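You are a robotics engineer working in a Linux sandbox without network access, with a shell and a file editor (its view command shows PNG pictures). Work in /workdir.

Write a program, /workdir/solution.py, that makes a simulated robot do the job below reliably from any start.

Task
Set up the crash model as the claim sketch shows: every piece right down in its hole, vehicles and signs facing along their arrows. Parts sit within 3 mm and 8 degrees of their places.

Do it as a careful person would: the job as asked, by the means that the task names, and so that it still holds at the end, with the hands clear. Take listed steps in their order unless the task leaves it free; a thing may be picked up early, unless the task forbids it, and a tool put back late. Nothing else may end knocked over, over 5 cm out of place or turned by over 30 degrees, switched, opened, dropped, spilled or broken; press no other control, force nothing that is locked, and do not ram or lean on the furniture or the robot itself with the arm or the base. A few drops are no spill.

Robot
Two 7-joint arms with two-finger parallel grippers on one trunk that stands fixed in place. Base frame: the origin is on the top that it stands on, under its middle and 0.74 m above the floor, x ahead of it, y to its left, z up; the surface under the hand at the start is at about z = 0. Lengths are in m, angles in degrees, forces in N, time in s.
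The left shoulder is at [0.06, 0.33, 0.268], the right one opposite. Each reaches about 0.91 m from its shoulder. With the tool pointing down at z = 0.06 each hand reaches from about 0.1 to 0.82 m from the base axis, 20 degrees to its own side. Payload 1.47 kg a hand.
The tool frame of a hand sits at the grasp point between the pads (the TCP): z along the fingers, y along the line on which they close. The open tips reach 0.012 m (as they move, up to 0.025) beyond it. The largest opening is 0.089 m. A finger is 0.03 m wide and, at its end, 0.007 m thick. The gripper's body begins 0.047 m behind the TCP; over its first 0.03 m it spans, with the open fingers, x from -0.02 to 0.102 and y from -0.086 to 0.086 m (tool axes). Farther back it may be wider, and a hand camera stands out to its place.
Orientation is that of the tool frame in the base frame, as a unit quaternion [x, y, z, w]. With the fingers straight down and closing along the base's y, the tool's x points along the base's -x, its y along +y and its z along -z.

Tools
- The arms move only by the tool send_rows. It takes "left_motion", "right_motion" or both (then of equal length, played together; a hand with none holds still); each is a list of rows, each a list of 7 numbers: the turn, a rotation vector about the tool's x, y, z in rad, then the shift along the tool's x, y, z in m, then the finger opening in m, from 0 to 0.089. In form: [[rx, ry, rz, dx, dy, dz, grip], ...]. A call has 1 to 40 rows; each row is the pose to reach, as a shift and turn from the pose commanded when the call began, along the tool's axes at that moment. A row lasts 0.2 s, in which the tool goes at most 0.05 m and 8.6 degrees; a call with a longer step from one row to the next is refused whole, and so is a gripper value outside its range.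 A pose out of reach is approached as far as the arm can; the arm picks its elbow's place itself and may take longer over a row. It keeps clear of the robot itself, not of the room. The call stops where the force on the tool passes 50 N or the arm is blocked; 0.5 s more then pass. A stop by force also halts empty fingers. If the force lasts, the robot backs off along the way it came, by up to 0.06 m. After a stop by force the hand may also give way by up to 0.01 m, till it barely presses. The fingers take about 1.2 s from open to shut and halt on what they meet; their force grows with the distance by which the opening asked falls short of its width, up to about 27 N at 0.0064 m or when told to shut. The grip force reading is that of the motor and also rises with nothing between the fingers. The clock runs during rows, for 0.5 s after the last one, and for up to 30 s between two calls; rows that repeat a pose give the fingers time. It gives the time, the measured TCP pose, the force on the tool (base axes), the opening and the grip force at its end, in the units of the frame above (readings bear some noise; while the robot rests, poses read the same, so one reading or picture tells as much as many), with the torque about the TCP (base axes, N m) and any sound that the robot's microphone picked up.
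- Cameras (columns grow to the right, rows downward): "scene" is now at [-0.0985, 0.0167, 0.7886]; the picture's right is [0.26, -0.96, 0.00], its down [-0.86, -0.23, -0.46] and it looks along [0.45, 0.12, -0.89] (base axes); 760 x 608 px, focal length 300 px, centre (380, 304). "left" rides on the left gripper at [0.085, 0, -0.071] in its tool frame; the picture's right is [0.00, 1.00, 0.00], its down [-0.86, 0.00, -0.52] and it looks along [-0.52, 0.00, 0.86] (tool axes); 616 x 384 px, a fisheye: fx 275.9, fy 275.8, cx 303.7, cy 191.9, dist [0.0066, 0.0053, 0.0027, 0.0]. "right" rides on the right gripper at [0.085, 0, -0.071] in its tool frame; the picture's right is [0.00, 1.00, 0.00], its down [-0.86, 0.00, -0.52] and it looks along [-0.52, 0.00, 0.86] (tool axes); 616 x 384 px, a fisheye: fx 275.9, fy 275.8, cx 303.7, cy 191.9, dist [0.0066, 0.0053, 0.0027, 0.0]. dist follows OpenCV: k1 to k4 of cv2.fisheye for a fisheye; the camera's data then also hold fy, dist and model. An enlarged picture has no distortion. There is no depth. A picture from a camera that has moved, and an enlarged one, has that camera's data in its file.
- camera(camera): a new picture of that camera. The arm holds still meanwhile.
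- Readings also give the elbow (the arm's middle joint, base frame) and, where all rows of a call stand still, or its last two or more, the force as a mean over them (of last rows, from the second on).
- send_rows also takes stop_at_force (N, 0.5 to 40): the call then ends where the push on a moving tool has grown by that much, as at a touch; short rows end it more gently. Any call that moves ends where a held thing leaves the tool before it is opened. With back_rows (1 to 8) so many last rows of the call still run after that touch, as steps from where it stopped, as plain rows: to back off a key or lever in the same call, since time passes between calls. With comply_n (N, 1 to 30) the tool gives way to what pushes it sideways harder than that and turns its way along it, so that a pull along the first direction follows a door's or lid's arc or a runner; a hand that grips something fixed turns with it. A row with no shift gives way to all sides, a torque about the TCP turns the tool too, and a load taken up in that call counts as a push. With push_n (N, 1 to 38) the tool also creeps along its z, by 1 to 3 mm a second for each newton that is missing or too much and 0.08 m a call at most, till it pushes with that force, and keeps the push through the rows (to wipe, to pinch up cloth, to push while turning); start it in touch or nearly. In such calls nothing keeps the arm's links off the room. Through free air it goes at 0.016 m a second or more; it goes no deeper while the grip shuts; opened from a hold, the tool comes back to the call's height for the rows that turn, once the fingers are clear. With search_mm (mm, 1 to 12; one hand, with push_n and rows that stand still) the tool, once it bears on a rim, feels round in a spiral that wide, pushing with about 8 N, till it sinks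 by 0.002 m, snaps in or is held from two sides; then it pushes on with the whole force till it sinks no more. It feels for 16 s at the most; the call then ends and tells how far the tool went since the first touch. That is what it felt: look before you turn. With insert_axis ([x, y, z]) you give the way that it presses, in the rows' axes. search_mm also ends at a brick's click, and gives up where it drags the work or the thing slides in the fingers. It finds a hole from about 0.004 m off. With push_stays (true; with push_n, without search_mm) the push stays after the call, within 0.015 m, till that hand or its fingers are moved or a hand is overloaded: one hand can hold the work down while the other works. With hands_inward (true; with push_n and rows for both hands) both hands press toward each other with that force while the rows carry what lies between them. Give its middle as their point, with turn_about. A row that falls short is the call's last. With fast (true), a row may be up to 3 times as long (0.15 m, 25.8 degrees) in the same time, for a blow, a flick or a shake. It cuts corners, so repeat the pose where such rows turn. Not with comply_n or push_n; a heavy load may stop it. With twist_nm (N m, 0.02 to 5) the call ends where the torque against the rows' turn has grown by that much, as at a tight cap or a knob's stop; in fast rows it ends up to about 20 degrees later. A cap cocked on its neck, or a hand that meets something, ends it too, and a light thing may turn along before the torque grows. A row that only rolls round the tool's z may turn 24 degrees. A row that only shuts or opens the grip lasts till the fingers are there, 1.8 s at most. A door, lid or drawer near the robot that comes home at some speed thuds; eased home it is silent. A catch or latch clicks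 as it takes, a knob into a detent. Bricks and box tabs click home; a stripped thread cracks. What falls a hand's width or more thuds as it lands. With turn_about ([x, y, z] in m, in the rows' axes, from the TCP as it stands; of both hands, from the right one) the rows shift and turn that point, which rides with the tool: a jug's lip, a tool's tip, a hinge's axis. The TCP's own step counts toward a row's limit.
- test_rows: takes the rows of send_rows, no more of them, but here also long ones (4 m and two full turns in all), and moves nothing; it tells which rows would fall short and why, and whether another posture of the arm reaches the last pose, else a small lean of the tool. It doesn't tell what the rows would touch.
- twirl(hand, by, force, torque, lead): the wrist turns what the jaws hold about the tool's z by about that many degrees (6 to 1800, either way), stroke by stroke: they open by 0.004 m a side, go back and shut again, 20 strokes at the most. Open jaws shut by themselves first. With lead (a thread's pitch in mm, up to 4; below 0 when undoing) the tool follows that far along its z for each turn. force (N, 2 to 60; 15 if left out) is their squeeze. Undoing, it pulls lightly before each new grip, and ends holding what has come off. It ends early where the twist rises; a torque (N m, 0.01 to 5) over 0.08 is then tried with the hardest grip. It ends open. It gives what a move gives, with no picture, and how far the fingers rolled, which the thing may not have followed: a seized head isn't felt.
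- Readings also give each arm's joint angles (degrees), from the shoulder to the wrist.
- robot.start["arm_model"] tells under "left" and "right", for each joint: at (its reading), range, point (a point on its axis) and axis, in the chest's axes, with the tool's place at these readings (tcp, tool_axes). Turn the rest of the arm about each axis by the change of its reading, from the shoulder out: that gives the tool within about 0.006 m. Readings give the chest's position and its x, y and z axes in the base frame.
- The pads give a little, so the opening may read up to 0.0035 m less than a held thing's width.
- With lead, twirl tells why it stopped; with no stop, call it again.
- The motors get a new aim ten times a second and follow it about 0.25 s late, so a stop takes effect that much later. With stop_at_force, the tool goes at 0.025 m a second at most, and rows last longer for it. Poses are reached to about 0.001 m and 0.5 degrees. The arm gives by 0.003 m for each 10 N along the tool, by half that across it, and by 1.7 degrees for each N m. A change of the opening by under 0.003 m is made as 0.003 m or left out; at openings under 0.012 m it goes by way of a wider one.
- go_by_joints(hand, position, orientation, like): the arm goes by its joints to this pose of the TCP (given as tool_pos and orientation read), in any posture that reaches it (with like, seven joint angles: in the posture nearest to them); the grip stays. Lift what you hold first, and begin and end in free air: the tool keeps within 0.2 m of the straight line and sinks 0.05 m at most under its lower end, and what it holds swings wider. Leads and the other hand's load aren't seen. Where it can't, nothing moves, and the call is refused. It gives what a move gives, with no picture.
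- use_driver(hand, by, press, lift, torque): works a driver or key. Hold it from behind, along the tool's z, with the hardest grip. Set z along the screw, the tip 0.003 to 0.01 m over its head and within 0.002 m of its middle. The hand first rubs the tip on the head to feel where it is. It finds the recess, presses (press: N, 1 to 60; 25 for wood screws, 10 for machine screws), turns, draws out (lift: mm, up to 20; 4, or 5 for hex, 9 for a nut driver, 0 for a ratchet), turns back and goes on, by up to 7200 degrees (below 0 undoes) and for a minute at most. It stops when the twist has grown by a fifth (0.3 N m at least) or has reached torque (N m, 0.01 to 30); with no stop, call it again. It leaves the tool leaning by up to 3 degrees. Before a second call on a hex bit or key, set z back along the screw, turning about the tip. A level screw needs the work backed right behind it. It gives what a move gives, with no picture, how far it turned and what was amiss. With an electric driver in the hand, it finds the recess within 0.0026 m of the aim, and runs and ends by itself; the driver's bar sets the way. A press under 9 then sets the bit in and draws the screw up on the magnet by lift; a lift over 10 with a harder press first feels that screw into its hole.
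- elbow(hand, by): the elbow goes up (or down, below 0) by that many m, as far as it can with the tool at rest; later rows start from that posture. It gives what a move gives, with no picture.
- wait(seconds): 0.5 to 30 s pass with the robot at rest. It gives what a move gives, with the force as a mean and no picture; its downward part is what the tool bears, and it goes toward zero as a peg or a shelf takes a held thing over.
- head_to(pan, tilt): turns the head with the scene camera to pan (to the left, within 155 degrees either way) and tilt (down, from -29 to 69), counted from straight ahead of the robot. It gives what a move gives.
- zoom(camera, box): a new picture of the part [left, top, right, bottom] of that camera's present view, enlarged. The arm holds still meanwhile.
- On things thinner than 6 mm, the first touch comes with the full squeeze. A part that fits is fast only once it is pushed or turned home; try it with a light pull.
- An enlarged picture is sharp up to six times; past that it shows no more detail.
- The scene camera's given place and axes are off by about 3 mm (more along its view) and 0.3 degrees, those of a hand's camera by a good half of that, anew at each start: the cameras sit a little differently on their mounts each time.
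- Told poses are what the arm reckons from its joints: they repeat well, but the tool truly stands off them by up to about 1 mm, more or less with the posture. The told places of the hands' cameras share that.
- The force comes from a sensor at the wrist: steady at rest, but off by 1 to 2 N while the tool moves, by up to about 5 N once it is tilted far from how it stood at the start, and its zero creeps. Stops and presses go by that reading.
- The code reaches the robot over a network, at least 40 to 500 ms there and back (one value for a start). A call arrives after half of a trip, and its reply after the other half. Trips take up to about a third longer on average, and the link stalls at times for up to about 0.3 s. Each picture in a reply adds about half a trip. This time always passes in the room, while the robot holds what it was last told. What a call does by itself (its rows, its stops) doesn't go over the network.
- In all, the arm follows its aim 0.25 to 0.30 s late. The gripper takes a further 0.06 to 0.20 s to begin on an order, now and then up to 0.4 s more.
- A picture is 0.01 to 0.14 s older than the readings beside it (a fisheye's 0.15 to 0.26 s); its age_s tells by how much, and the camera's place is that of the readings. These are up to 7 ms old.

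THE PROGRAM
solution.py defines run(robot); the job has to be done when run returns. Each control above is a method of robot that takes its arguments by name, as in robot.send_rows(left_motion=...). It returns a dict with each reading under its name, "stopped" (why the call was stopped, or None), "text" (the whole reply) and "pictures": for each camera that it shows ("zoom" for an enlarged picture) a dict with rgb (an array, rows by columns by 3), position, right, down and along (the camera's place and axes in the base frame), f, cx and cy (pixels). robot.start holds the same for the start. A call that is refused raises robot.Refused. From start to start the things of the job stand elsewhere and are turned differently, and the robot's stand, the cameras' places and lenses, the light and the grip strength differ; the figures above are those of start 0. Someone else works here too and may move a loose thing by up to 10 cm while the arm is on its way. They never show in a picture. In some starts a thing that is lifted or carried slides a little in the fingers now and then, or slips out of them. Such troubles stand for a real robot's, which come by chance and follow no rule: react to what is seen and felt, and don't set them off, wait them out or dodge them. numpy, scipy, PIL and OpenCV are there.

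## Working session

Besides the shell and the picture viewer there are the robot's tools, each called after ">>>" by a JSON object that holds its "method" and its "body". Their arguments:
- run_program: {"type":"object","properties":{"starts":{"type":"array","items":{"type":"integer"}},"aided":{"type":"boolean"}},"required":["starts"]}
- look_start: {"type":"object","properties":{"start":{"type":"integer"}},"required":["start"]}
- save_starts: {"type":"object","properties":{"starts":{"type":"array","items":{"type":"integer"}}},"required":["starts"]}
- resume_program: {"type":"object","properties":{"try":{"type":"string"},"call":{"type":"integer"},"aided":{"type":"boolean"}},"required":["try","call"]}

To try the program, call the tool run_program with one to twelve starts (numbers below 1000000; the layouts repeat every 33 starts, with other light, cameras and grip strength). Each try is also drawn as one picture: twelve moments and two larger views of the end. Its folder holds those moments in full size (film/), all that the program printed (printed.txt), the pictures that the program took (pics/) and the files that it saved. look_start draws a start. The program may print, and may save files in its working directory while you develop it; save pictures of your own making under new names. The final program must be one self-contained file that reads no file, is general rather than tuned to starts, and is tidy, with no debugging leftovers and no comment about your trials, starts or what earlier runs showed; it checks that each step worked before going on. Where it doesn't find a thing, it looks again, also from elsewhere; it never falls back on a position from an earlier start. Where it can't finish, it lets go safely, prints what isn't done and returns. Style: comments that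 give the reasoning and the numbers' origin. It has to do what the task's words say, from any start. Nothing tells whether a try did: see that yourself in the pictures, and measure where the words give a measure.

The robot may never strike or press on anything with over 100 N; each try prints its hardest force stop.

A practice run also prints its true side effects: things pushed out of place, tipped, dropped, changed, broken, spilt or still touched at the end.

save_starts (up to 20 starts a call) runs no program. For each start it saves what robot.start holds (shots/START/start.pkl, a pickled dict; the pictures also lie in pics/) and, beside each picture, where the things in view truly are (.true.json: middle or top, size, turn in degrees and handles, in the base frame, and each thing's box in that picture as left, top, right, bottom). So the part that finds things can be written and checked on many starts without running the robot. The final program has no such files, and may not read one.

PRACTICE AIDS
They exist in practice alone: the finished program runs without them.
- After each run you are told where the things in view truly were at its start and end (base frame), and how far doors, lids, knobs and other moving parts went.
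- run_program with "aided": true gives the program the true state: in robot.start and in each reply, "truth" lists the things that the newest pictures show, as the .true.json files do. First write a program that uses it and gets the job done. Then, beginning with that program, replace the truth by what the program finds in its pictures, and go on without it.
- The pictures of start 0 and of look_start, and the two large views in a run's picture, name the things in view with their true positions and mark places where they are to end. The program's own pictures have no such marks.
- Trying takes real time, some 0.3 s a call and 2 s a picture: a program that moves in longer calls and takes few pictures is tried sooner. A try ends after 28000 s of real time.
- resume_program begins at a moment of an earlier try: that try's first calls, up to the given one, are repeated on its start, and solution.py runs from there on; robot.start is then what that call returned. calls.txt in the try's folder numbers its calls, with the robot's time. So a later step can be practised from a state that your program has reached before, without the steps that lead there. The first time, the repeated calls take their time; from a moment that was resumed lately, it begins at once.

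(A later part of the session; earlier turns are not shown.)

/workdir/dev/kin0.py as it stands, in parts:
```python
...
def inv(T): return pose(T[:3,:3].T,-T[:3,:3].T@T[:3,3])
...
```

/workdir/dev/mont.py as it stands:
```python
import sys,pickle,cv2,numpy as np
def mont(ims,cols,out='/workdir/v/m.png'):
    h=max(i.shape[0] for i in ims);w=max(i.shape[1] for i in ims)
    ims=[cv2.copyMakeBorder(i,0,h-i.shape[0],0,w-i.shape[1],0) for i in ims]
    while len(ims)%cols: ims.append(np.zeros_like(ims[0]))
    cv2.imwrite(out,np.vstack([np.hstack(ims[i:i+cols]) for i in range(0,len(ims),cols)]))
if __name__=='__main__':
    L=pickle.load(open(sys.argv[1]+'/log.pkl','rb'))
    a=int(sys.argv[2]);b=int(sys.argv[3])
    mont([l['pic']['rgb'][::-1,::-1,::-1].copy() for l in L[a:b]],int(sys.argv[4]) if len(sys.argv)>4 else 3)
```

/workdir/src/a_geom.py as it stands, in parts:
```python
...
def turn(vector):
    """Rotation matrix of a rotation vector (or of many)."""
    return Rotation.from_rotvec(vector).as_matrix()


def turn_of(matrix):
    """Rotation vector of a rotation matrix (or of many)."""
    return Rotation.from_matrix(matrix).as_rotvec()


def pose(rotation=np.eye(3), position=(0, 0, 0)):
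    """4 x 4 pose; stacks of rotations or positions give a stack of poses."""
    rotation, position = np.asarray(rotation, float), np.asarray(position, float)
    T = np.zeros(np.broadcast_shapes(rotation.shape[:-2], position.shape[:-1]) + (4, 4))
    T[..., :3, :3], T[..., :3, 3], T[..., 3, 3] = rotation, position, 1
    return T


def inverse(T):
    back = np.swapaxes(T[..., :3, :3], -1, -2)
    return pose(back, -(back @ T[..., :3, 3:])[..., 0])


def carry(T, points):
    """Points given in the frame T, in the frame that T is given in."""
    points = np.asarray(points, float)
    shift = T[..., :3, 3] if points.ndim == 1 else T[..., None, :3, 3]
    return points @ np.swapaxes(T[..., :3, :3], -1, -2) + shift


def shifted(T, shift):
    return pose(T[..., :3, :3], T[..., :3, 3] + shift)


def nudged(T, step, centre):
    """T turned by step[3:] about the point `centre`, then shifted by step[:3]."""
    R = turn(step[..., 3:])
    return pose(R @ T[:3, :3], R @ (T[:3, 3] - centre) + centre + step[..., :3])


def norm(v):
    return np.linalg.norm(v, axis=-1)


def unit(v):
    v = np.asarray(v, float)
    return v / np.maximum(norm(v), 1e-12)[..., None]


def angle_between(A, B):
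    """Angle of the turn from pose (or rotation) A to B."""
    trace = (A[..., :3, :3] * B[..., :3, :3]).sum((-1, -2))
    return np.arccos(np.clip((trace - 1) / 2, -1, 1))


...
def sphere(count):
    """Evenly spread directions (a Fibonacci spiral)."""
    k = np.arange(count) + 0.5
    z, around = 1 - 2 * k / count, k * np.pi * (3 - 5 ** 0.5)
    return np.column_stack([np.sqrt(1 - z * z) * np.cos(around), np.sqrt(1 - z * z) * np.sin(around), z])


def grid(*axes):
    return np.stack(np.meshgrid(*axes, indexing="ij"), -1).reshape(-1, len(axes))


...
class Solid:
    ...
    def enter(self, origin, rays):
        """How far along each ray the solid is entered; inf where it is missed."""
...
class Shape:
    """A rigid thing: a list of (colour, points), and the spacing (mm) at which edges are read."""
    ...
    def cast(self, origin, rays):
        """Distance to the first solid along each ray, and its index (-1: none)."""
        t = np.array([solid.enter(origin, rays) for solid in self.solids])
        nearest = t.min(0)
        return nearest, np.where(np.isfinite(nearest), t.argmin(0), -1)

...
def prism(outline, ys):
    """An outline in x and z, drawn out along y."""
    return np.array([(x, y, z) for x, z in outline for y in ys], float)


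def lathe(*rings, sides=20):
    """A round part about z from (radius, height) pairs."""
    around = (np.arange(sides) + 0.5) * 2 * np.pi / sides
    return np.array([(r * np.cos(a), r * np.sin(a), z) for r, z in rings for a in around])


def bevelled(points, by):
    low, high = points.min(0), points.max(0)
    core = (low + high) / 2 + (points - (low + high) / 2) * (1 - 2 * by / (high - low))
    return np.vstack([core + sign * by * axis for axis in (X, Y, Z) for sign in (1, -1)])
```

View /workdir/v/m.png

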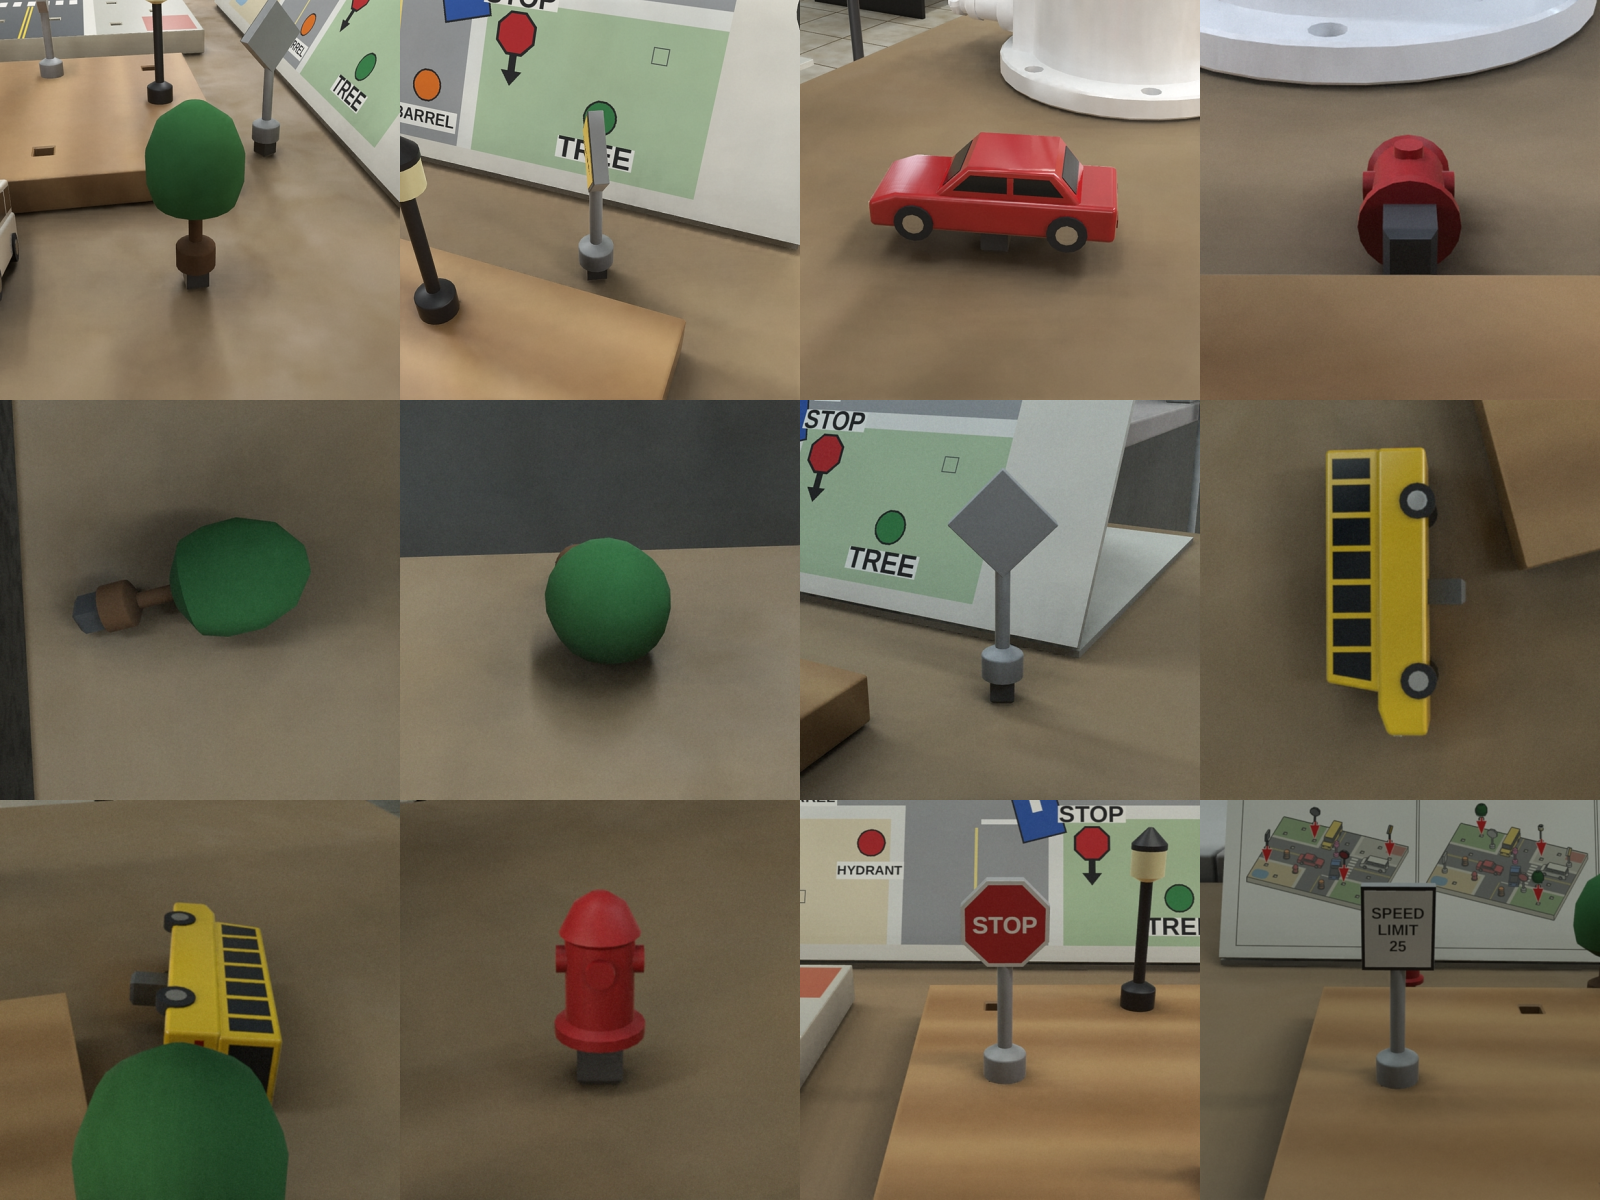

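```bash
cd /workdir/src && cat > b_shapes.py <<'EOF'


# ---------------------------------------------------------------- the things of the job

# Colours as the cameras show them on a well lit face, after white balance.
COLOURS = {
    "red": (165, 32, 35), "blue": (32, 62, 140), "white": (200, 200, 197), "yellow": (195, 160, 25),
    "orange": (205, 92, 25), "pink": (200, 45, 125), "green": (45, 112, 52), "brown": (85, 55, 33),
    "cream": (205, 195, 140), "grey": (128, 130, 135), "peg": (62, 63, 67), "black": (28, 28, 30),
    "wood": (178, 132, 85), "desk": (128, 106, 80), "road": (66, 68, 74), "lawn": (105, 150, 80),
    "paving": (165, 165, 160), "sand": (195, 180, 140), "brick": (165, 70, 52), "pond": (100, 150, 195),
    "paper": (195, 195, 190), "pale road": (135, 137, 142), "pale lawn": (145, 180, 135),
    "pale sand": (195, 185, 160),
}
COLOUR_INDEX = {name: index for index, name in enumerate(COLOURS)}
UNKNOWN = len(COLOURS)

# All sizes are measured from close pictures. A piece's origin is where its peg's axis meets the
# board when it is right down; z is up. Vehicles point along x and signs face along x.
PEG_LENGTH = 9 * MM


def peg(top=0.0):
    return "peg", np.vstack([box((-4, 4), (-4, 4), (-8, top)), box((-3.2, 3.2), (-3.2, 3.2), (-9,))])


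def vehicle(colour, length, waist, cabin, roof, panes, extra=()):
    """`cabin`: x of its rear and front at the waist, then at the roof. `panes`: x of the pillars."""
    end = length / 2
    rear, front, roof_rear, roof_front = cabin
    body = [(-end, 3), (end, 3), (end, waist - 3), (end - 7.5, waist), (-end, waist)]
    house = [(rear, waist), (front, waist), (roof_front, roof), (roof_rear, roof)]
    parts = [peg(3), (colour, bevelled(prism(body, (-14, 14)), 0.6)),
             (colour, bevelled(prism(house, (-13, 13)), 0.5)), *extra]
    sill, lintel = waist + 2, roof - 2

    def wall(z):
        return np.interp(z, (waist, roof), (rear, roof_rear)), np.interp(z, (waist, roof), (front, roof_front))

    for which, out in ((0, -0.2), (1, 0.2)):        # rear window and windscreen
        glass = [(wall(z)[which] + k * out, z) for z in (sill - 0.5, lintel + 0.5) for k in (1, -1)]
        parts.append(("black", prism(glass, (-11, 11))))
    low, high = ([wall(z)[0] + 1, *panes, wall(z)[1] - 1] for z in (sill, lintel))
    for k in range(len(panes) + 1):
        pane = [(low[k] + 0.7, sill), (low[k + 1] - 0.7, sill), (high[k + 1] - 0.7, lintel), (high[k] + 0.7, lintel)]
        parts.append(("black", prism(pane, (-13.15, 13.15))))
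    for x, side in product((-0.31 * length, 0.31 * length), (1, -1)):
        for shade, radius, ys in (("black", 5.5, (10, 14.2)), ("grey", 3.2, (14, 14.4))):
            disc = lathe((radius, side * ys[0]), (radius, side * ys[1]), sides=14)
            parts.append((shade, disc[:, [0, 2, 1]] + (x, 0, 5.5)))
    for side in (1, -1):
        parts.append(("cream", box((end - 1, end + 0.4), (side * 6.2, side * 11.4), (waist - 7, waist - 4))))
    return Shape(parts)


def post(colour, height, *parts):
    return Shape([peg(), (colour, lathe((7, 0), (7, 8), (2.4, 10))), (colour, lathe((2.4, 9.9), (2.4, height))),
                  *parts])


def sign(outline, *faces):
    """A plate with this outline (y, z about its middle, 52 mm up); `faces`: (colour, share) on its front."""
    def plate(share, xs):
        return prism(np.array(outline) * share, xs)[:, [1, 0, 2]] + (0, 0, 52)
    printed = [(colour, plate(share, (2.4, 2.55 + 0.05 * k))) for k, (colour, share) in enumerate(faces)]
    return post("grey", 52 + min(z for _, z in outline) + 2, ("grey", plate(1, (-2.5, 2.5))), *printed)


def hydrant():
    nozzle = lathe((2.4, -7.5), (2.4, 7.5), sides=12)
    return Shape([peg(), ("red", lathe((8, 0), (8, 2), (5.7, 3))), ("red", lathe((5.7, 2.9), (5.7, 17.6))),
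                  ("red", lathe((6.3, 17.4), (6.8, 18), (4.5, 23), (1.5, 26))),
                  ("red", nozzle[:, [2, 0, 1]] + (0, 0, 13.5)), ("red", nozzle[:, [0, 2, 1]] + (0, 0, 13.5))], 0.7)


SHAPES = {
    "car": vehicle("red", 68, 14, (-24.3, 14.8, -17.4, 6), 23, (-5.6,)),
    "pickup": vehicle("blue", 74, 16, (-5.8, 19, -4.8, 12), 26.8, (), [("black", box((-35, -8), (-12, 12), (15, 16.2)))]),
    "van": vehicle("white", 72, 16, (-35.5, 24.5, -35, 16.5), 30, (-17.5, 0)),
    "bus": vehicle("yellow", 88, 17.5, (-43.5, 30.5, -43.5, 27.5), 34, np.arange(6) * 10 - 33),
    "marker": post("pink", 38, ("pink", lathe((7, 38), (7, 50.5), (3.5, 53)))),
    "hydrant": hydrant(),
    "barrel": Shape([peg(), ("black", lathe((9, 0), (9, 3))), ("orange", lathe((7.5, 3), (7.5, 21.5), (6.3, 23))),
                     ("white", lathe((7.7, 8), (7.7, 11.2))), ("white", lathe((7.7, 15), (7.7, 18.3)))], 0.7),
    "stop sign": sign(lathe((14.6, 0), sides=8)[:, :2], ("red", 0.92)),
    "speed sign": sign(grid((-11, 11), (-13, 13)), ("black", 0.99), ("white", 0.92)),
    "school sign": sign([(17, 0), (0, 17), (-17, 0), (0, -17)], ("black", 0.97), ("yellow", 0.9)),
    "tree": post("brown", 21, ("green", lathe((6, 20), (12, 24), (15.5, 35), (15.5, 42), (13, 50), (8.5, 56), (3, 60)))),
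    "lamp": post("black", 55, ("cream", lathe((6.5, 55), (6.5, 65))), ("black", lathe((7, 65), (7, 66.5), (1.5, 72)))),
}

# The board's and the sketch's map share axes: x to the right and y up on the sketch. Rows: x, y, turn.
HOLES = [(-110, 105, 0), (-150, 70, 0), (-66, 70, 0), (-22, 88, 0), (22, 88, 0), (110, 105, 0), (72, 70, 0),
         (150, 70, 0), (12, 32, 0), (-110, 22, 0), (125, 22, 0), (-110, -22, 0), (-40, -22, 0), (33, -30, 15),
         (125, -22, 0), (-150, -70, 0), (-66, -70, 0), (-110, -105, 0), (22, -105, 0), (72, -70, 0),
         (150, -70, 0), (125, -105, 0)]
HOLE_POSES = np.array([pose(turn(Z * a * DEG), (x * MM, y * MM, 0)) for x, y, a in HOLES])
BOARD_TOP, HOLDER_TOP = 20 * MM, 18 * MM


def street_map(road, lawn, paving, sand):
    """The crossing as rectangles (colour, xs, ys, layer); a higher layer is printed over a lower."""
    patches = [(road, (-180, 180), (-135, 135), 0)]
    for ground, sx, sy in ((lawn, -1, 1), (paving, 1, 1), (sand, -1, -1), (lawn, 1, -1)):
        patches += [("white", (45 * sx, 180 * sx), (45 * sy, 135 * sy), 1), (ground, (54 * sx, 180 * sx), (54 * sy, 135 * sy), 2)]
    patches += [("white", (54, 72), (y - 3.5, y + 3.5), 1) for y in np.arange(-3, 4) * 12.3]
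    for s in (1, -1):
        patches += [("white", (-43 * s, -3 * s), (55 * s, 58.5 * s), 1), ("yellow", (-1, 1), (60 * s, 135 * s), 1),
                    ("yellow", (75 * s, 180 * s), (-2.7, 2.7), 1)]
    return patches


def printed(patches):
    return [(colour, box(xs, ys, (-0.1, 0.01 + 0.01 * layer))) for colour, xs, ys, layer in patches]


def board_shape():
    patches = street_map("road", "lawn", "paving", "sand")
    patches += [("brick", (130, 176), (92, 131), 3), ("pond", (-172, -134), (-129, -92), 3)]
    return Shape([("paper", box((-180, 180), (-135, 135), (-20, 0))), *printed(patches)], 2.5)


BOARD = board_shape()
HOLDER = Shape([("wood", box((-85, 85), (-120, 120), (-18, 0)))], 3)
EOF
cat > c_vision.py <<'EOF'


# ---------------------------------------------------------------- seeing

BINS = (14, 44, 44)


def colour_bins(rgb):
    """Histogram cell by brightness, redness and blueness. Logarithms make shade a mere shift."""
    log = np.log(np.asarray(rgb, np.float32) + 12)
    cells = [(log.mean(-1) - 2.5) / 3.2, (log[..., 0] - log[..., 1] + 1.2) / 3.0, (log[..., 2] - log[..., 1] + 2) / 3.2]
    return np.ravel_multi_index([np.clip(c * n, 0, n - 1).astype(np.int16) for c, n in zip(cells, BINS)], BINS)


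def colour_shares(bins):
    counts = np.bincount(bins.ravel(), minlength=np.prod(BINS)).reshape(BINS).astype(np.float32)
    return gaussian_filter(counts, 0.6).ravel() / bins.size


@lru_cache(None)
def colour_model(index):
    """How a colour may come out under shade, gloss, and an imperfect white balance."""
    random, count = np.random.default_rng(index), 40000
    light = (np.array(list(COLOURS.values())[index]) / 255) ** 2.2 * np.exp(random.normal(-0.35, 0.6, (count, 1)))
    light += np.exp(random.normal(-4, 1.3, (count, 1))) * (random.random((count, 1)) < 0.3)
    rgb = 255 * light ** (1 / 2.2) * random.normal(1, 0.03, (count, 3)) + random.normal(0, 2, (count, 3))
    return colour_shares(colour_bins(np.clip(rgb, 0, 255)))


class View:
    """One enlarged (pinhole) picture and what is known to be in it."""

    CELL = 4        # px to a cell of the depth buffer

    def __init__(self, picture, camera, gain):
        self.camera, self.origin = camera, camera[:3, 3]
        self.f, self.middle = picture["f"], np.array([picture["cx"], picture["cy"]]) - 0.5
        rgb = picture["rgb"].astype(np.float32) * np.float32(gain)
        self.size = np.array(rgb.shape[1::-1])
        self.rgb = cv2.GaussianBlur(rgb, (0, 0), 0.8)
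        self.bins = colour_bins(cv2.pyrDown(rgb)).astype(np.int32)
        self.common = colour_shares(self.bins) + 1e-6
        self.drawn = {}
        self.expect([])

    def project(self, points):
        """Pixel and depth of points."""
        local = (points - self.origin) @ self.camera[:3, :3]
        return local[..., :2] / np.maximum(local[..., 2:], 0.01) * self.f + self.middle, local[..., 2]

    def rays(self, pixels):
        """Rays through pixels, scaled to a depth of 1."""
        flat = (np.asarray(pixels, float) - self.middle) / self.f
        return np.concatenate([flat, np.ones_like(flat[..., :1])], -1) @ self.camera[:3, :3].T

    def draw(self, shape, T):
        """Depth and colour of a thing for each cell of the picture."""
        key = id(shape), T.tobytes()
        if key not in self.drawn:
            cells = self.size // self.CELL
            depth, colour = np.full(cells[::-1], np.inf, np.float32), np.full(cells[::-1], UNKNOWN, np.int8)
            origin = carry(inverse(T), self.origin)
            for solid in shape.solids:
                pixels, depths = self.project(carry(T, solid.corners))
                low = np.clip(pixels.min(0) // self.CELL, 0, cells).astype(int)
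                high = np.clip(pixels.max(0) // self.CELL + 1, 0, cells).astype(int)
                if depths.max() > 0.01 and (high > low).all():
                    part = np.s_[low[1]:high[1], low[0]:high[0]]
                    centres = (grid(range(low[1], high[1]), range(low[0], high[0]))[:, ::-1] + 0.5) * self.CELL - 0.5
                    t = solid.enter(origin, self.rays(centres) @ T[:3, :3]).reshape(depth[part].shape)
                    colour[part][t < depth[part]] = solid.colour
                    depth[part] = np.minimum(depth[part], t)
            self.drawn[key] = depth, colour, shape
        return self.drawn[key][:2]

    def expect(self, things):
        """Sets the other things, as (shape, pose): they hide what is behind them and explain their colours."""
        depth = np.full((self.size // self.CELL)[::-1], 9, np.float32)
        colour = np.full(depth.shape, UNKNOWN, np.int8)
        for shape, T in things:
            its_depth, its_colour = self.draw(shape, T)
            colour = np.where(its_depth < depth, its_colour, colour)
            depth = np.minimum(depth, its_depth)
        self.depth, self.behind = cv2.erode(depth, np.ones((3, 3))), colour
        self.explained = np.zeros(self.bins.shape, np.float32)
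        for index in set(np.unique(colour)) - {UNKNOWN}:
            near = cv2.dilate((colour == index).astype(np.uint8), np.ones((3, 3)))
            near = cv2.resize(near, self.bins.shape[::-1], interpolation=cv2.INTER_NEAREST)
            self.explained = np.maximum(self.explained, near * self.odds(index))
        self.maps = {}

    def odds(self, index):
        """Log odds, at half size, of a colour against this picture's colours at large."""
        return np.log(np.minimum(0.15 + colour_model(index) / self.common, 20))[self.bins]

    def evidence(self, index, blur=0):
        """The odds less what the expected things account for."""
        if (index, blur) not in self.maps:
            if blur:
                self.maps[index, blur] = cv2.GaussianBlur(self.evidence(index), (0, 0), blur / 2)
            else:
                self.maps[index, blur] = np.maximum(self.odds(index) - self.explained, -1.9)
        return self.maps[index, blur]

    def shows(self, pixels, depths, margin=0):
        """Which points lie in the picture and are not hidden by an expected thing."""
        inside = ((pixels >= margin) & (pixels <= self.size - 1 - margin)).all(-1) & (depths > 0.02)
        cells = (np.clip(pixels, 0, self.size // self.CELL * self.CELL - 1) / self.CELL).astype(int)
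        slack = 2 * MM + 3 * self.CELL * depths / self.f        # a surface mustn't hide what rests on it
        return inside & (depths < self.depth[cells[..., 1], cells[..., 0]] + slack)

    def colour_score(self, shape, poses, blur=0):
        """For each pose, the evidence summed over what would show of the thing, in px."""
        centres = carry(poses, shape.centre)
        towards = np.einsum("nij,ni->nj", poses[:, :3, :3], self.origin - centres)
        used, which = np.unique(np.argmax(towards @ DIRECTIONS.T, 1), return_inverse=True)
        points, colours, areas = (np.array(column) for column in zip(*map(shape.aspect, used)))
        pixels, depths = self.project(carry(poses, points[which]))
        present, layers = np.unique(colours, return_inverse=True)
        stack = np.array([self.evidence(index, blur) for index in present])
        halves = np.clip(pixels / 2 + 0.5, 0, np.array(self.bins.shape[::-1]) - 1).astype(int)
        values = stack[layers.reshape(colours.shape)[which], halves[..., 1], halves[..., 0]]
        return (values * self.shows(pixels, depths)).mean(1) * areas[which] * (self.f / depths.mean(1)) ** 2

    def outline(self, shape, T, most):
        """Points on the visible colour borders of a thing: place, outward normal in the picture, colours."""
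        rows, owner = shape.edges
        origin = carry(inverse(T), self.origin)
        sight = rows[:, :3] - origin
        pixels, depths = self.project(carry(T, rows[:, :3]))
        rim = (sight * rows[:, 6:9]).sum(1) * (sight * rows[:, 9:12]).sum(1) < 0
        chosen = np.flatnonzero(rim & self.shows(pixels, depths, 6))
        chosen = chosen[np.linspace(0, len(chosen) - 1, min(len(chosen), 2 * most)).astype(int)]
        rows, owner, pixels, depths = rows[chosen], owner[chosen], pixels[chosen], depths[chosen]
        along = self.project(carry(T, rows[:, :3] + 0.1 * MM * rows[:, 3:6]))[0] - pixels
        normals = unit(along[:, ::-1] * [1, -1])
        inward = np.array([solid.corners.mean(0) for solid in shape.solids])[owner] - rows[:, :3]
        inward = self.project(carry(T, rows[:, :3] + 0.01 * inward))[0] - pixels
        normals *= -np.sign((normals * inward).sum(1))[:, None]
        # Rays 1.5 px to either side tell which colours meet there, and whether the point is covered.
        _, inner = shape.cast(origin, self.rays(pixels - 1.5 * normals) @ T[:3, :3])
        beyond, outer = shape.cast(origin, self.rays(pixels + 1.5 * normals) @ T[:3, :3])
        slack = 1.5 * MM + 4 * depths / self.f
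        good = (inner == owner) & (beyond > depths - slack) & (shape.colours[inner] != shape.colours[outer])
        return rows[good, :3], normals[good], shape.colours[inner[good]], shape.colours[outer[good]]

    def edges(self, shape, T, reach, most=300):
        """Looks up to `reach` px across the outline for the colour step that suits it best.

        Gives the points (in the thing's frame), their normals, the pixels found, and the steps' weights.
        """
        points, normals, inner, outer = self.outline(shape, T, most)
        if len(points) < 3:
            return points[:0], normals[:0], normals[:0], np.zeros(0), inner[:0]
        pixels = self.project(carry(T, points))[0]
        steps = np.arange(-reach - 4, reach + 5)
        lines = (pixels[:, None] + steps[:, None] * normals[:, None]).astype(np.float32)
        sideways = (1.5 * normals[:, None, ::-1] * [1, -1]).astype(np.float32)
        profile = sum(cv2.remap(self.rgb, lines + k * sideways, None, cv2.INTER_LINEAR, borderMode=cv2.BORDER_REPLICATE)
                      for k in (-1, 0, 1)) / 3
        bins = colour_bins(profile)
        models = np.array([colour_model(index) for index in range(UNKNOWN)] + [self.common])
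        belongs = np.log((models[inner[:, None], bins] + 0.1 * self.common[bins])
                         / (models[outer[:, None], bins] + 0.1 * self.common[bins]))
        belongs = np.tanh(belongs / 2)
        suits = (belongs[:, 1:-7] + belongs[:, 2:-6] - belongs[:, 6:-2] - belongs[:, 7:-1]) / 4
        root = np.sqrt(profile + 12)        # evens out the steps in light and in shade
        slope = norm(root[:, 2:] - root[:, :-2])
        before, here, after = slope[:, 2:-4], slope[:, 3:-3], slope[:, 4:-2]
        merit = 0.5 * np.log(np.minimum(here, 2.0) + 0.05) + 1.5 * suits - (steps[4:-4] / reach) ** 2
        merit[(here < before) | (here < after)] = -np.inf
        best = np.arange(len(points)), merit.argmax(1)
        curve = np.minimum(before[best] - 2 * here[best] + after[best], -1e-6)
        offset = steps[4:-4][best[1]] + np.clip((before[best] - after[best]) / (2 * curve), -0.5, 0.5)
        weight = np.clip((here[best] - 0.15) / 0.5, 0, 1) * np.clip(0.7 + 1.5 * suits[best], 0.1, 1)
        return points, normals, pixels + offset[:, None] * normals, weight * np.isfinite(merit[best]), inner


def stiffness(shift, spin, axes=np.eye(3)):
    """Information matrix of a pose from its spreads along and about the given axes."""
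    both = np.kron(np.eye(2), axes)
    return both @ np.diag(1 / np.concatenate([np.broadcast_to(shift, 3), np.broadcast_to(spin, 3)]) ** 2) @ both.T


def fit_edges(shape, T, views, prior, reaches=(10, 5, 3), anchor=None, gap_below=None):
    """Fits a pose to the edges in some views (Gauss-Newton, with outliers faded out).

    `prior` is the information that holds it to `anchor` (T if left out). `gap_below` gives a pose's
    gap to what it rests on, and the point of touch. Returns the pose, the share of the outline
    that met an edge, and the covariance.
    """
    anchor = T if anchor is None else anchor
    loose = COLOUR_INDEX["green"]        # a tree's crown is lumpy by about 0.7 mm
    for reach in reaches:
        found = [view.edges(shape, T, reach) for view in views]
        for width in (reach, reach / 2, max(reach / 4, 1.0)):
            centre = carry(T, shape.centre)
            off = np.concatenate([centre - carry(anchor, shape.centre), turn_of(T[:3, :3] @ anchor[:3, :3].T)])
            H, g, met, total = prior.copy(), prior @ off, 0.0, 0
            for view, (points, normals, targets, weight, inner) in zip(views, found):
                placed = carry(T, points)
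                pixels, depths = view.project(placed)
                miss = ((pixels - targets) * normals).sum(1)
                tip = -((pixels - view.middle) * normals).sum(1, keepdims=True)
                push = np.hstack([view.f * normals, tip]) / depths[:, None] @ view.camera[:3, :3].T
                J = np.hstack([push, np.cross(placed - centre, push)])
                scatter = np.hypot(0.5, np.where(inner == loose, 0.7, 0.12) * MM * view.f / depths)
                w = weight / (1 + (miss / (width * 1.5 * scatter)) ** 2) ** 2
                w /= scatter ** 2 * max(1, len(miss) / 25)        # neighbours err alike: 25 count as independent
                H += J.T @ (J * w[:, None])
                g += J.T @ (w * miss)
                met += np.minimum(2 * weight, 1) @ (np.abs(miss) < 2.2 * scatter)
                total += len(miss)
            if gap_below:
                gap, touch = gap_below(T)
                J = np.concatenate([Z, np.cross(touch - centre, Z)])
                w = 1 / (0.7 * MM) ** 2 / (1 + (gap / (6 * MM)) ** 2) ** 2
                H += w * np.outer(J, J)
                g += w * gap * J
            T = nudged(T, -np.linalg.solve(H, g), centre)
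    return T, met / max(total, 20), np.linalg.inv(H)


def climb(view, shape, T, shift, spin, blur, rounds=3):
    """Improves a pose by its colour score: random steps of the given spreads, then ever smaller."""
    random = np.random.default_rng(0)
    spread = np.concatenate([np.broadcast_to(shift, 3), np.broadcast_to(spin, 3)])
    for k in range(rounds):
        steps = random.normal(size=(150, 6)) * spread * 0.6 ** k
        steps[0] = 0
        poses = nudged(T, steps, carry(T, shape.centre))
        scores = view.colour_score(shape, poses, blur)
        T = poses[np.argmax(scores)]
    return T, scores.max()
EOF
cd /workdir && cat > dev/lib.py <<'EOF'
import glob,sys,pickle,os
def source(upto='z'):
    return ''.join(open(f).read() for f in sorted(glob.glob('/workdir/src/*.py')) if os.path.basename(f)[0]<=upto)
exec(compile(source(),'/workdir/all.py','exec'))
open('/workdir/all.py','w').write(source())
np.set_printoptions(precision=3,suppress=True,linewidth=170)
sys.path.insert(0,'/workdir/dev')
from mont import mont
NAMES={'model car':'car','model pickup':'pickup','model van':'van','model bus':'bus','impact marker':'marker','model hydrant':'hydrant','model barrel':'barrel','stop sign':'stop sign','speed limit sign':'speed sign','school sign':'school sign','model tree':'tree','model street lamp':'lamp'}
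def cam_of(p): return pose(Rotation.from_matrix(np.column_stack([p['right'],p['down'],p['along']])).as_matrix(),p['position'])
def overlay(view,items,scale=1,crop=None,flip=True,reach=3,plain=False):
    im=np.clip(view.rgb,0,255).astype(np.uint8)[:,:,::-1].copy()
    im=(255*(im/255.)**0.75).astype(np.uint8)
    im=cv2.resize(im,None,fx=scale,fy=scale,interpolation=cv2.INTER_CUBIC)
    allp=[]
    for shape,T in items:
        pts,n,tg,w,inner=view.edges(shape,T,reach)
        px=view.project(carry(T,pts))[0]
        for p,t,ww,nn in zip(px,tg,w,n):
            ok=ww>0.25 and abs((p-t)@nn)<1.3
            q=(p+0.5)*scale-0.5
            cv2.circle(im,(int(q[0]*16),int(q[1]*16)),12,(0,255,0) if ok else (255,0,255),-1,cv2.LINE_AA,4)
        allp.append(view.project(carry(T,shape.corners))[0])
    if crop:
        p=allp[0]; c=((p.min(0)+p.max(0))/2*scale).astype(int); h=int((p.max(0)-p.min(0)).max()*scale*0.58)+4
        im=cv2.getRectSubPix(im,(2*h,2*h),(float(c[0]),float(c[1]))); im=cv2.resize(im,(crop,crop),interpolation=cv2.INTER_AREA if 2*h>crop else cv2.INTER_CUBIC)
    return im[::-1,::-1].copy() if flip else im
EOF
python - <<'EOF'
import time;t=time.time()
exec(open('/workdir/dev/lib.py').read())
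print(time.time()-t)
for k,s in SHAPES.items(): print(k,len(s.solids),sum(len(x.planes) for x in s.solids),len(s.edges[0]),(s.corners.max(0)-s.corners.min(0))*1000)
print(time.time()-t)
import json
print(set(tuple(sorted(t.keys())) for f in glob.glob('shots/*/pics/*.true.json') for t in json.load(open(f))['things']))
print(set(t['name'] for f in glob.glob('shots/*/pics/*.true.json') for t in json.load(open(f))['things']))
EOF
```

```text
0.43685150146484375
car 17 229 3097 [68.4 28.8 32. ]
pickup 17 229 3129 [74.4 28.8 35.8]
van 18 235 3667 [72.4 28.8 39. ]
bus 22 259 4683 [88.4 28.8 43. ]
marker 4 116 1532 [13.828 13.828 62.   ]
hydrant 6 164 2192 [15.803 15.803 35.   ]
barrel 5 118 1728 [17.778 17.778 32.   ]
stop sign 5 94 1528 [13.828 26.977 74.489]
speed sign 6 92 1732 [13.828 22.    74.   ]
school sign 6 92 1644 [13.828 34.    78.   ]
tree 4 196 2212 [30.618 30.618 69.   ]
lamp 5 138 2012 [13.828 13.828 81.   ]
0.607187032699585
{('centre', 'foot_top_z', 'name', 'size', 'tilt', 'yaw'), ('box', 'centre', 'foot_top_z', 'name', 'size', 'tilt', 'yaw')}
{'leaflet', 'model street lamp', 'model bus', 'model van', 'speed limit sign', 'school sign', 'impact marker', 'model car', 'model piece holder', 'stop sign', 'model hydrant', 'claim sketch', 'model tree', 'model pickup', 'model barrel', 'crossroads board'}
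```

```bash
cd /workdir/src && cat > d_find.py <<'EOF'


# ---------------------------------------------------------------- finding pieces

VEHICLES = ("car", "pickup", "van", "bus")
SIGNS = ("stop sign", "speed sign", "school sign")
# What gives each kind away: colours, the height (mm) of that part's middle, and its radius (mm).
LANDMARKS = {
    "car": (["red"], 12, 14), "pickup": (["blue"], 13, 14), "van": (["white"], 16, 15), "bus": (["yellow"], 18, 16),
    "marker": (["pink"], 45, 6), "hydrant": (["red"], 12, 7), "barrel": (["orange"], 14, 7),
    "stop sign": (["red", "grey"], 52, 8), "speed sign": (["white", "grey"], 52, 8),
    "school sign": (["yellow", "grey"], 52, 8), "tree": (["green"], 40, 14), "lamp": (["cream", "black"], 62, 5),
}


def is_round(kind):
    return kind not in VEHICLES + SIGNS


def spread_out(directions, apart):
    kept = []
    for direction in directions:
        if all(direction @ other < np.cos(apart) for other in kept):
            kept.append(direction)
    return kept


@lru_cache(None)
def postures(kind, any_way):
    """Rotations in which a piece can rest on a flat top, or, with any_way, lean on something."""
    shape = SHAPES[kind]
    volumes = np.array([solid.hull.volume for solid in shape.solids])
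    mass_centre = volumes @ np.array([solid.corners.mean(0) for solid in shape.solids]) / volumes.sum()
    planes = ConvexHull(shape.corners).equations
    heights = -(planes[:, :3] @ mass_centre + planes[:, 3])
    feet = mass_centre + heights[:, None] * planes[:, :3]
    stable = (feet @ planes[:, :3].T + planes[:, 3]).max(1) < 0.2 * MM        # the weight falls within that face
    downs = [-Z, *planes[stable, :3][np.argsort(heights[stable])], *(sphere(50) if any_way else [])]
    if is_round(kind):        # rolling about its axis hardly changes its looks
        downs = [np.array([np.hypot(d[0], d[1]), 0, d[2]]) for d in downs]
    rotations = []
    for down in spread_out(downs, 12 * DEG):
        upright = Rotation.align_vectors([-Z], [down])[0].as_matrix()
        yaws = [0] if is_round(kind) and abs(down[2]) > 0.99 else np.arange(0, 360, 20 if any_way else 15)
        rotations += [turn(Z * yaw * DEG) @ upright for yaw in yaws]
    return np.array(rotations)


class Ground:
    """The desk with the slabs (board and holders) on it."""

    def __init__(self, slabs):
        self.slabs = [(inverse(T), shape.corners.max(0)[:2], T[2, 3]) for shape, T in slabs]

    def height(self, points, inset=1.5 * MM):
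        height = np.zeros(points.shape[:-1])
        for back, half, top in self.slabs:
            height[(np.abs(carry(back, points)[..., :2]) < half - inset).all(-1)] = top
        return height

    def seated(self, T):
        """Whether a piece stands with its peg sunk into a slab."""
        top = self.height(T[None, :3, 3])[0]
        return top > 0 and T[2, 2] > 0.97 and T[2, 3] < top + PEG_LENGTH / 2

    def gap_below(self, shape):
        """A function that gives a pose's least gap to the ground and the point where that is."""
        skin = np.vstack([shape.corners, shape.edges[0][::8, :3]])

        def gap(T):
            points = T[None, :3, 3] if self.seated(T) else carry(T, skin)
            gaps = points[:, 2] - self.height(points)
            return gaps.min(), points[np.argmin(gaps)]
        return gap


def peaks(view, kind, allowed, count):
    """Pixels where the kind's landmark colours gather; `allowed` tells which places to search."""
    colours, height, radius = LANDMARKS[kind]
    found = []
    rays = view.rays((grid(*map(range, view.depth.shape))[:, ::-1] + 0.5) * view.CELL - 0.5)
    mask = np.zeros(len(rays), bool)
    for z in (10 * MM, height * MM + BOARD_TOP):
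        depths = (z - view.origin[2]) / np.minimum(rays[:, 2], -1e-3)
        mask |= allowed(view.origin + rays * depths[:, None]) & (depths < view.depth.ravel() + 0.02)
    if not mask.any():
        return found
    size = radius * MM * view.f / np.median(depths[mask]) / view.CELL
    for colour in colours:
        evidence = cv2.resize(np.maximum(view.evidence(COLOUR_INDEX[colour]), -0.3), view.depth.shape[::-1],
                              interpolation=cv2.INTER_AREA)
        blob = cv2.GaussianBlur(evidence, (0, 0), 0.6 * size) - 0.7 * cv2.GaussianBlur(evidence, (0, 0), 2 * size)
        tops = (blob == cv2.dilate(blob, np.ones((2 * int(size) + 3,) * 2))) & mask.reshape(blob.shape) & (blob > 0.12)
        order = np.argsort(-blob[tops])[:count]
        found += list((np.argwhere(tops)[order, ::-1] + 0.5) * view.CELL)
    return found


def guesses(view, kind, ground, pixel, any_way, keep):
    """The likeliest poses of a piece whose landmark shows near that pixel, with their colour scores."""
    shape, (_, height, radius) = SHAPES[kind], LANDMARKS[kind]
    R, landmark, ray = postures(kind, any_way), Z * height * MM, view.rays(pixel)
    sunk = R[:, 2, 2] > 0.999
    rest = -(R[:, 2] @ shape.corners.T).min(1)
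    R = np.concatenate([R, R, R[sunk]])
    z = np.concatenate([rest, rest + HOLDER_TOP, np.full(sunk.sum(), HOLDER_TOP + MM)])
    on_slab = np.arange(len(R)) >= len(rest)
    marks = view.origin + ray * ((z + (R @ landmark)[:, 2] - view.origin[2]) / ray[2])[:, None]
    poses = pose(R, marks - R @ landmark)
    poses = poses[~on_slab | (ground.height(carry(poses, shape.centre), -10 * MM) > 0)]
    reach = radius * MM * (0.9 if kind in VEHICLES else 0.6)
    px = view.f / norm(marks[0] - view.origin)
    poses = np.concatenate([shifted(poses, step) for step in grid((-reach, 0, reach), (-reach, 0, reach), (0,))])
    scores = view.colour_score(shape, poses, round(0.3 * reach * px, 0))
    best = []
    while len(best) < keep and scores.max() > 0:
        T = poses[np.argmax(scores)]
        scores[(angle_between(poses, T) < 35 * DEG) & (np.abs(poses[:, 2, 3] - T[2, 3]) < 8 * MM)] = 0
        best.append(climb(view, shape, T, [0.4 * reach, 0.4 * reach, MM], [4 * DEG, 4 * DEG, 8 * DEG], round(MM * px, 0)))
    return best


def settle(views, kind, ground, T, rough=True):
    """Measures a resting piece from a guess: its pose, the share of its outline seen, its covariance."""
    shape = SHAPES[kind]
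    px = MM * views[-1].f / norm(T[:3, 3] - views[-1].origin)
    reaches = [int(np.clip(mm * px, 2, 14)) for mm in ((3.5, 2, 1, 0.7) if rough else (2, 1, 0.7))]
    return fit_edges(shape, T, views, stiffness(8 * MM, 12 * DEG), reaches, gap_below=ground.gap_below(shape))
EOF
cd /workdir && cat > dev/t1.py <<'EOF'
exec(open('/workdir/dev/lib.py').read())
import time
print({k:(len(postures(k,False)),len(postures(k,True))) for k in SHAPES})
out=[];ims=[]
for d in ['005_start0','007_start1','007_start3','007_start4','007_start13','007_start27']:
    L=pickle.load(open('runs/%s/log.pkl'%d,'rb'))
    for i,l in enumerate(L):
        k=NAMES.get(l['tag'],{'school':'school sign'}.get(l['tag'],l['tag']))
        if k not in SHAPES: continue
        v=View(l['pic'],cam_of(l['pic']),(1,1,1))
        r=v.rays(v.middle*0+v.size/2); c=v.origin+r*(0.03-v.origin[2])/r[2]
        slab=[(HOLDER,pose(position=(c[0],c[1],0.018)))] if d=='007_start1' else []
        g=Ground(slab); t=time.time(); res=[]
        for p in peaks(v,k,lambda P:norm(P[:,:2]-c[:2])<0.05,2):
            for T,s in guesses(v,k,g,p,False,4):
                T,q,C=settle([v],k,g,T); s=v.colour_score(SHAPES[k],T[None])[0]
                res.append((s*(q+0.1)**2,s,q,T))
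        if not res: print(d,i,k,'none'); continue
        res.sort(key=lambda r:-r[0]); _,s,q,T=res[0]
        print(d,i,k,'s %.0f q %.2f'%(s,q),T[:3,3]*1000,'t %.1f'%(time.time()-t),['%.2f'%r[2] for r in res[1:4]])
        out.append(dict(run=d,i=i,kind=k,T=T,q=q))
        im=overlay(v,[(SHAPES[k],T)],1,crop=260); cv2.putText(im,'%s %d'%(d[4:],i),(2,12),0,0.4,(255,255,255)); ims.append(im)
pickle.dump(out,open('dev/fits.pkl','wb'))
mont(ims,8)
EOF
python dev/t1.py
```

```text
{'car': (264, 954), 'pickup': (264, 936), 'van': (264, 954), 'bus': (168, 936), 'marker': (26, 200), 'hydrant': (26, 182), 'barrel': (26, 182), 'stop sign': (144, 900), 'speed sign': (192, 936), 'school sign': (120, 900), 'tree': (74, 182), 'lamp': (26, 200)}
005_start0 0 van none
005_start0 1 van none
005_start0 2 tree s 4666 q 0.32 [ 463.46  -212.036    6.774] t 0.2 ['0.29', '0.37']
005_start0 3 school sign s 9930 q 0.73 [ 486.447 -235.187    9.146] t 0.2 ['0.55', '0.46', '0.50']
005_start0 4 school sign s 17177 q 0.99 [ 484.745 -235.453    9.23 ] t 0.1 ['0.98', '0.46', '0.20']
005_start0 5 barrel none
005_start0 6 barrel none
005_start0 7 car none
007_start1 0 marker s 2947 q 0.51 [ 575.926 -187.741    6.002] t 0.1 ['0.36']
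007_start1 1 marker s 2074 q 0.35 [ 320.604 -434.939    5.605] t 0.1 ['0.21', '0.21']
007_start1 2 marker none
007_start1 3 stop sign none
007_start1 4 stop sign s 5030 q 0.62 [ 383.247 -446.355    7.554] t 0.2 ['0.34', '0.35', '0.42']
007_start1 5 stop sign s 8505 q 0.33 [ 380.638 -139.026   18.184] t 0.2 ['0.37', '0.23', '0.31']
007_start1 6 lamp s 1550 q 0.49 [ 814.474 -184.401    6.142] t 0.1 []
007_start1 7 lamp s 528 q 0.50 [ 449.684 -566.192    6.151] t 0.0 []
007_start1 8 lamp s 4772 q 0.91 [ 440.116 -189.991   18.001] t 0.1 ['0.64']
007_start1 9 speed sign none
007_start1 10 speed sign s 1502 q 0.32 [247.865  70.252  10.467] t 0.3 ['0.23', '0.19', '0.19']
007_start1 11 speed sign none
007_start1 12 speed sign s 25166 q 0.69 [371.785 390.395   9.597] t 0.2 ['0.75', '0.38', '0.34']
007_start3 0 van s 14789 q 0.37 [429.059 -71.493  15.363] t 0.1 ['0.26', '0.18', '0.14']
007_start3 1 van s 2054 q 0.88 [ 370.763 -129.808    9.404] t 0.1 ['0.22', '0.13', '0.17']
007_start3 2 van none
007_start3 3 van none
007_start3 4 van none
007_start3 5 pickup none
007_start3 6 pickup none
007_start3 7 pickup none
007_start3 8 barrel s 45451 q 0.97 [179.383 328.543   8.488] t 0.0 []
007_start3 9 barrel none
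007_start3 10 barrel none
007_start4 0 bus none
007_start4 1 bus none
007_start4 2 bus none
007_start4 3 bus none
007_start4 4 bus none
007_start4 5 bus none
007_start4 6 hydrant s 8290 q 0.49 [ 31.626 126.24    7.753] t 0.1 []
007_start4 7 hydrant s 3539 q 0.26 [ 90.165 100.65    8.757] t 0.0 []
007_start4 8 hydrant s 20480 q 0.98 [81.535 98.189 10.326] t 0.0 ['0.45']
007_start4 9 hydrant s 13793 q 0.76 [84.735 94.698  8.978] t 0.0 []
007_start13 0 pickup none
007_start13 1 pickup none
007_start13 2 pickup none
007_start13 3 pickup none
007_start13 4 pickup none
007_start13 5 pickup none
007_start13 6 car none
007_start13 7 car none
007_start13 8 car none
007_start13 9 car none
007_start27 0 hydrant none
007_start27 1 hydrant s 13796 q 0.84 [189.52  353.926   8.626] t 0.0 []
007_start27 2 tree none
007_start27 3 tree none
007_start27 4 tree none
007_start27 5 tree none
007_start27 6 school sign none
007_start27 7 school sign s 3750 q 0.43 [ 560.977 -548.248    6.501] t 0.1 ['0.36', '0.43', '0.35']
```

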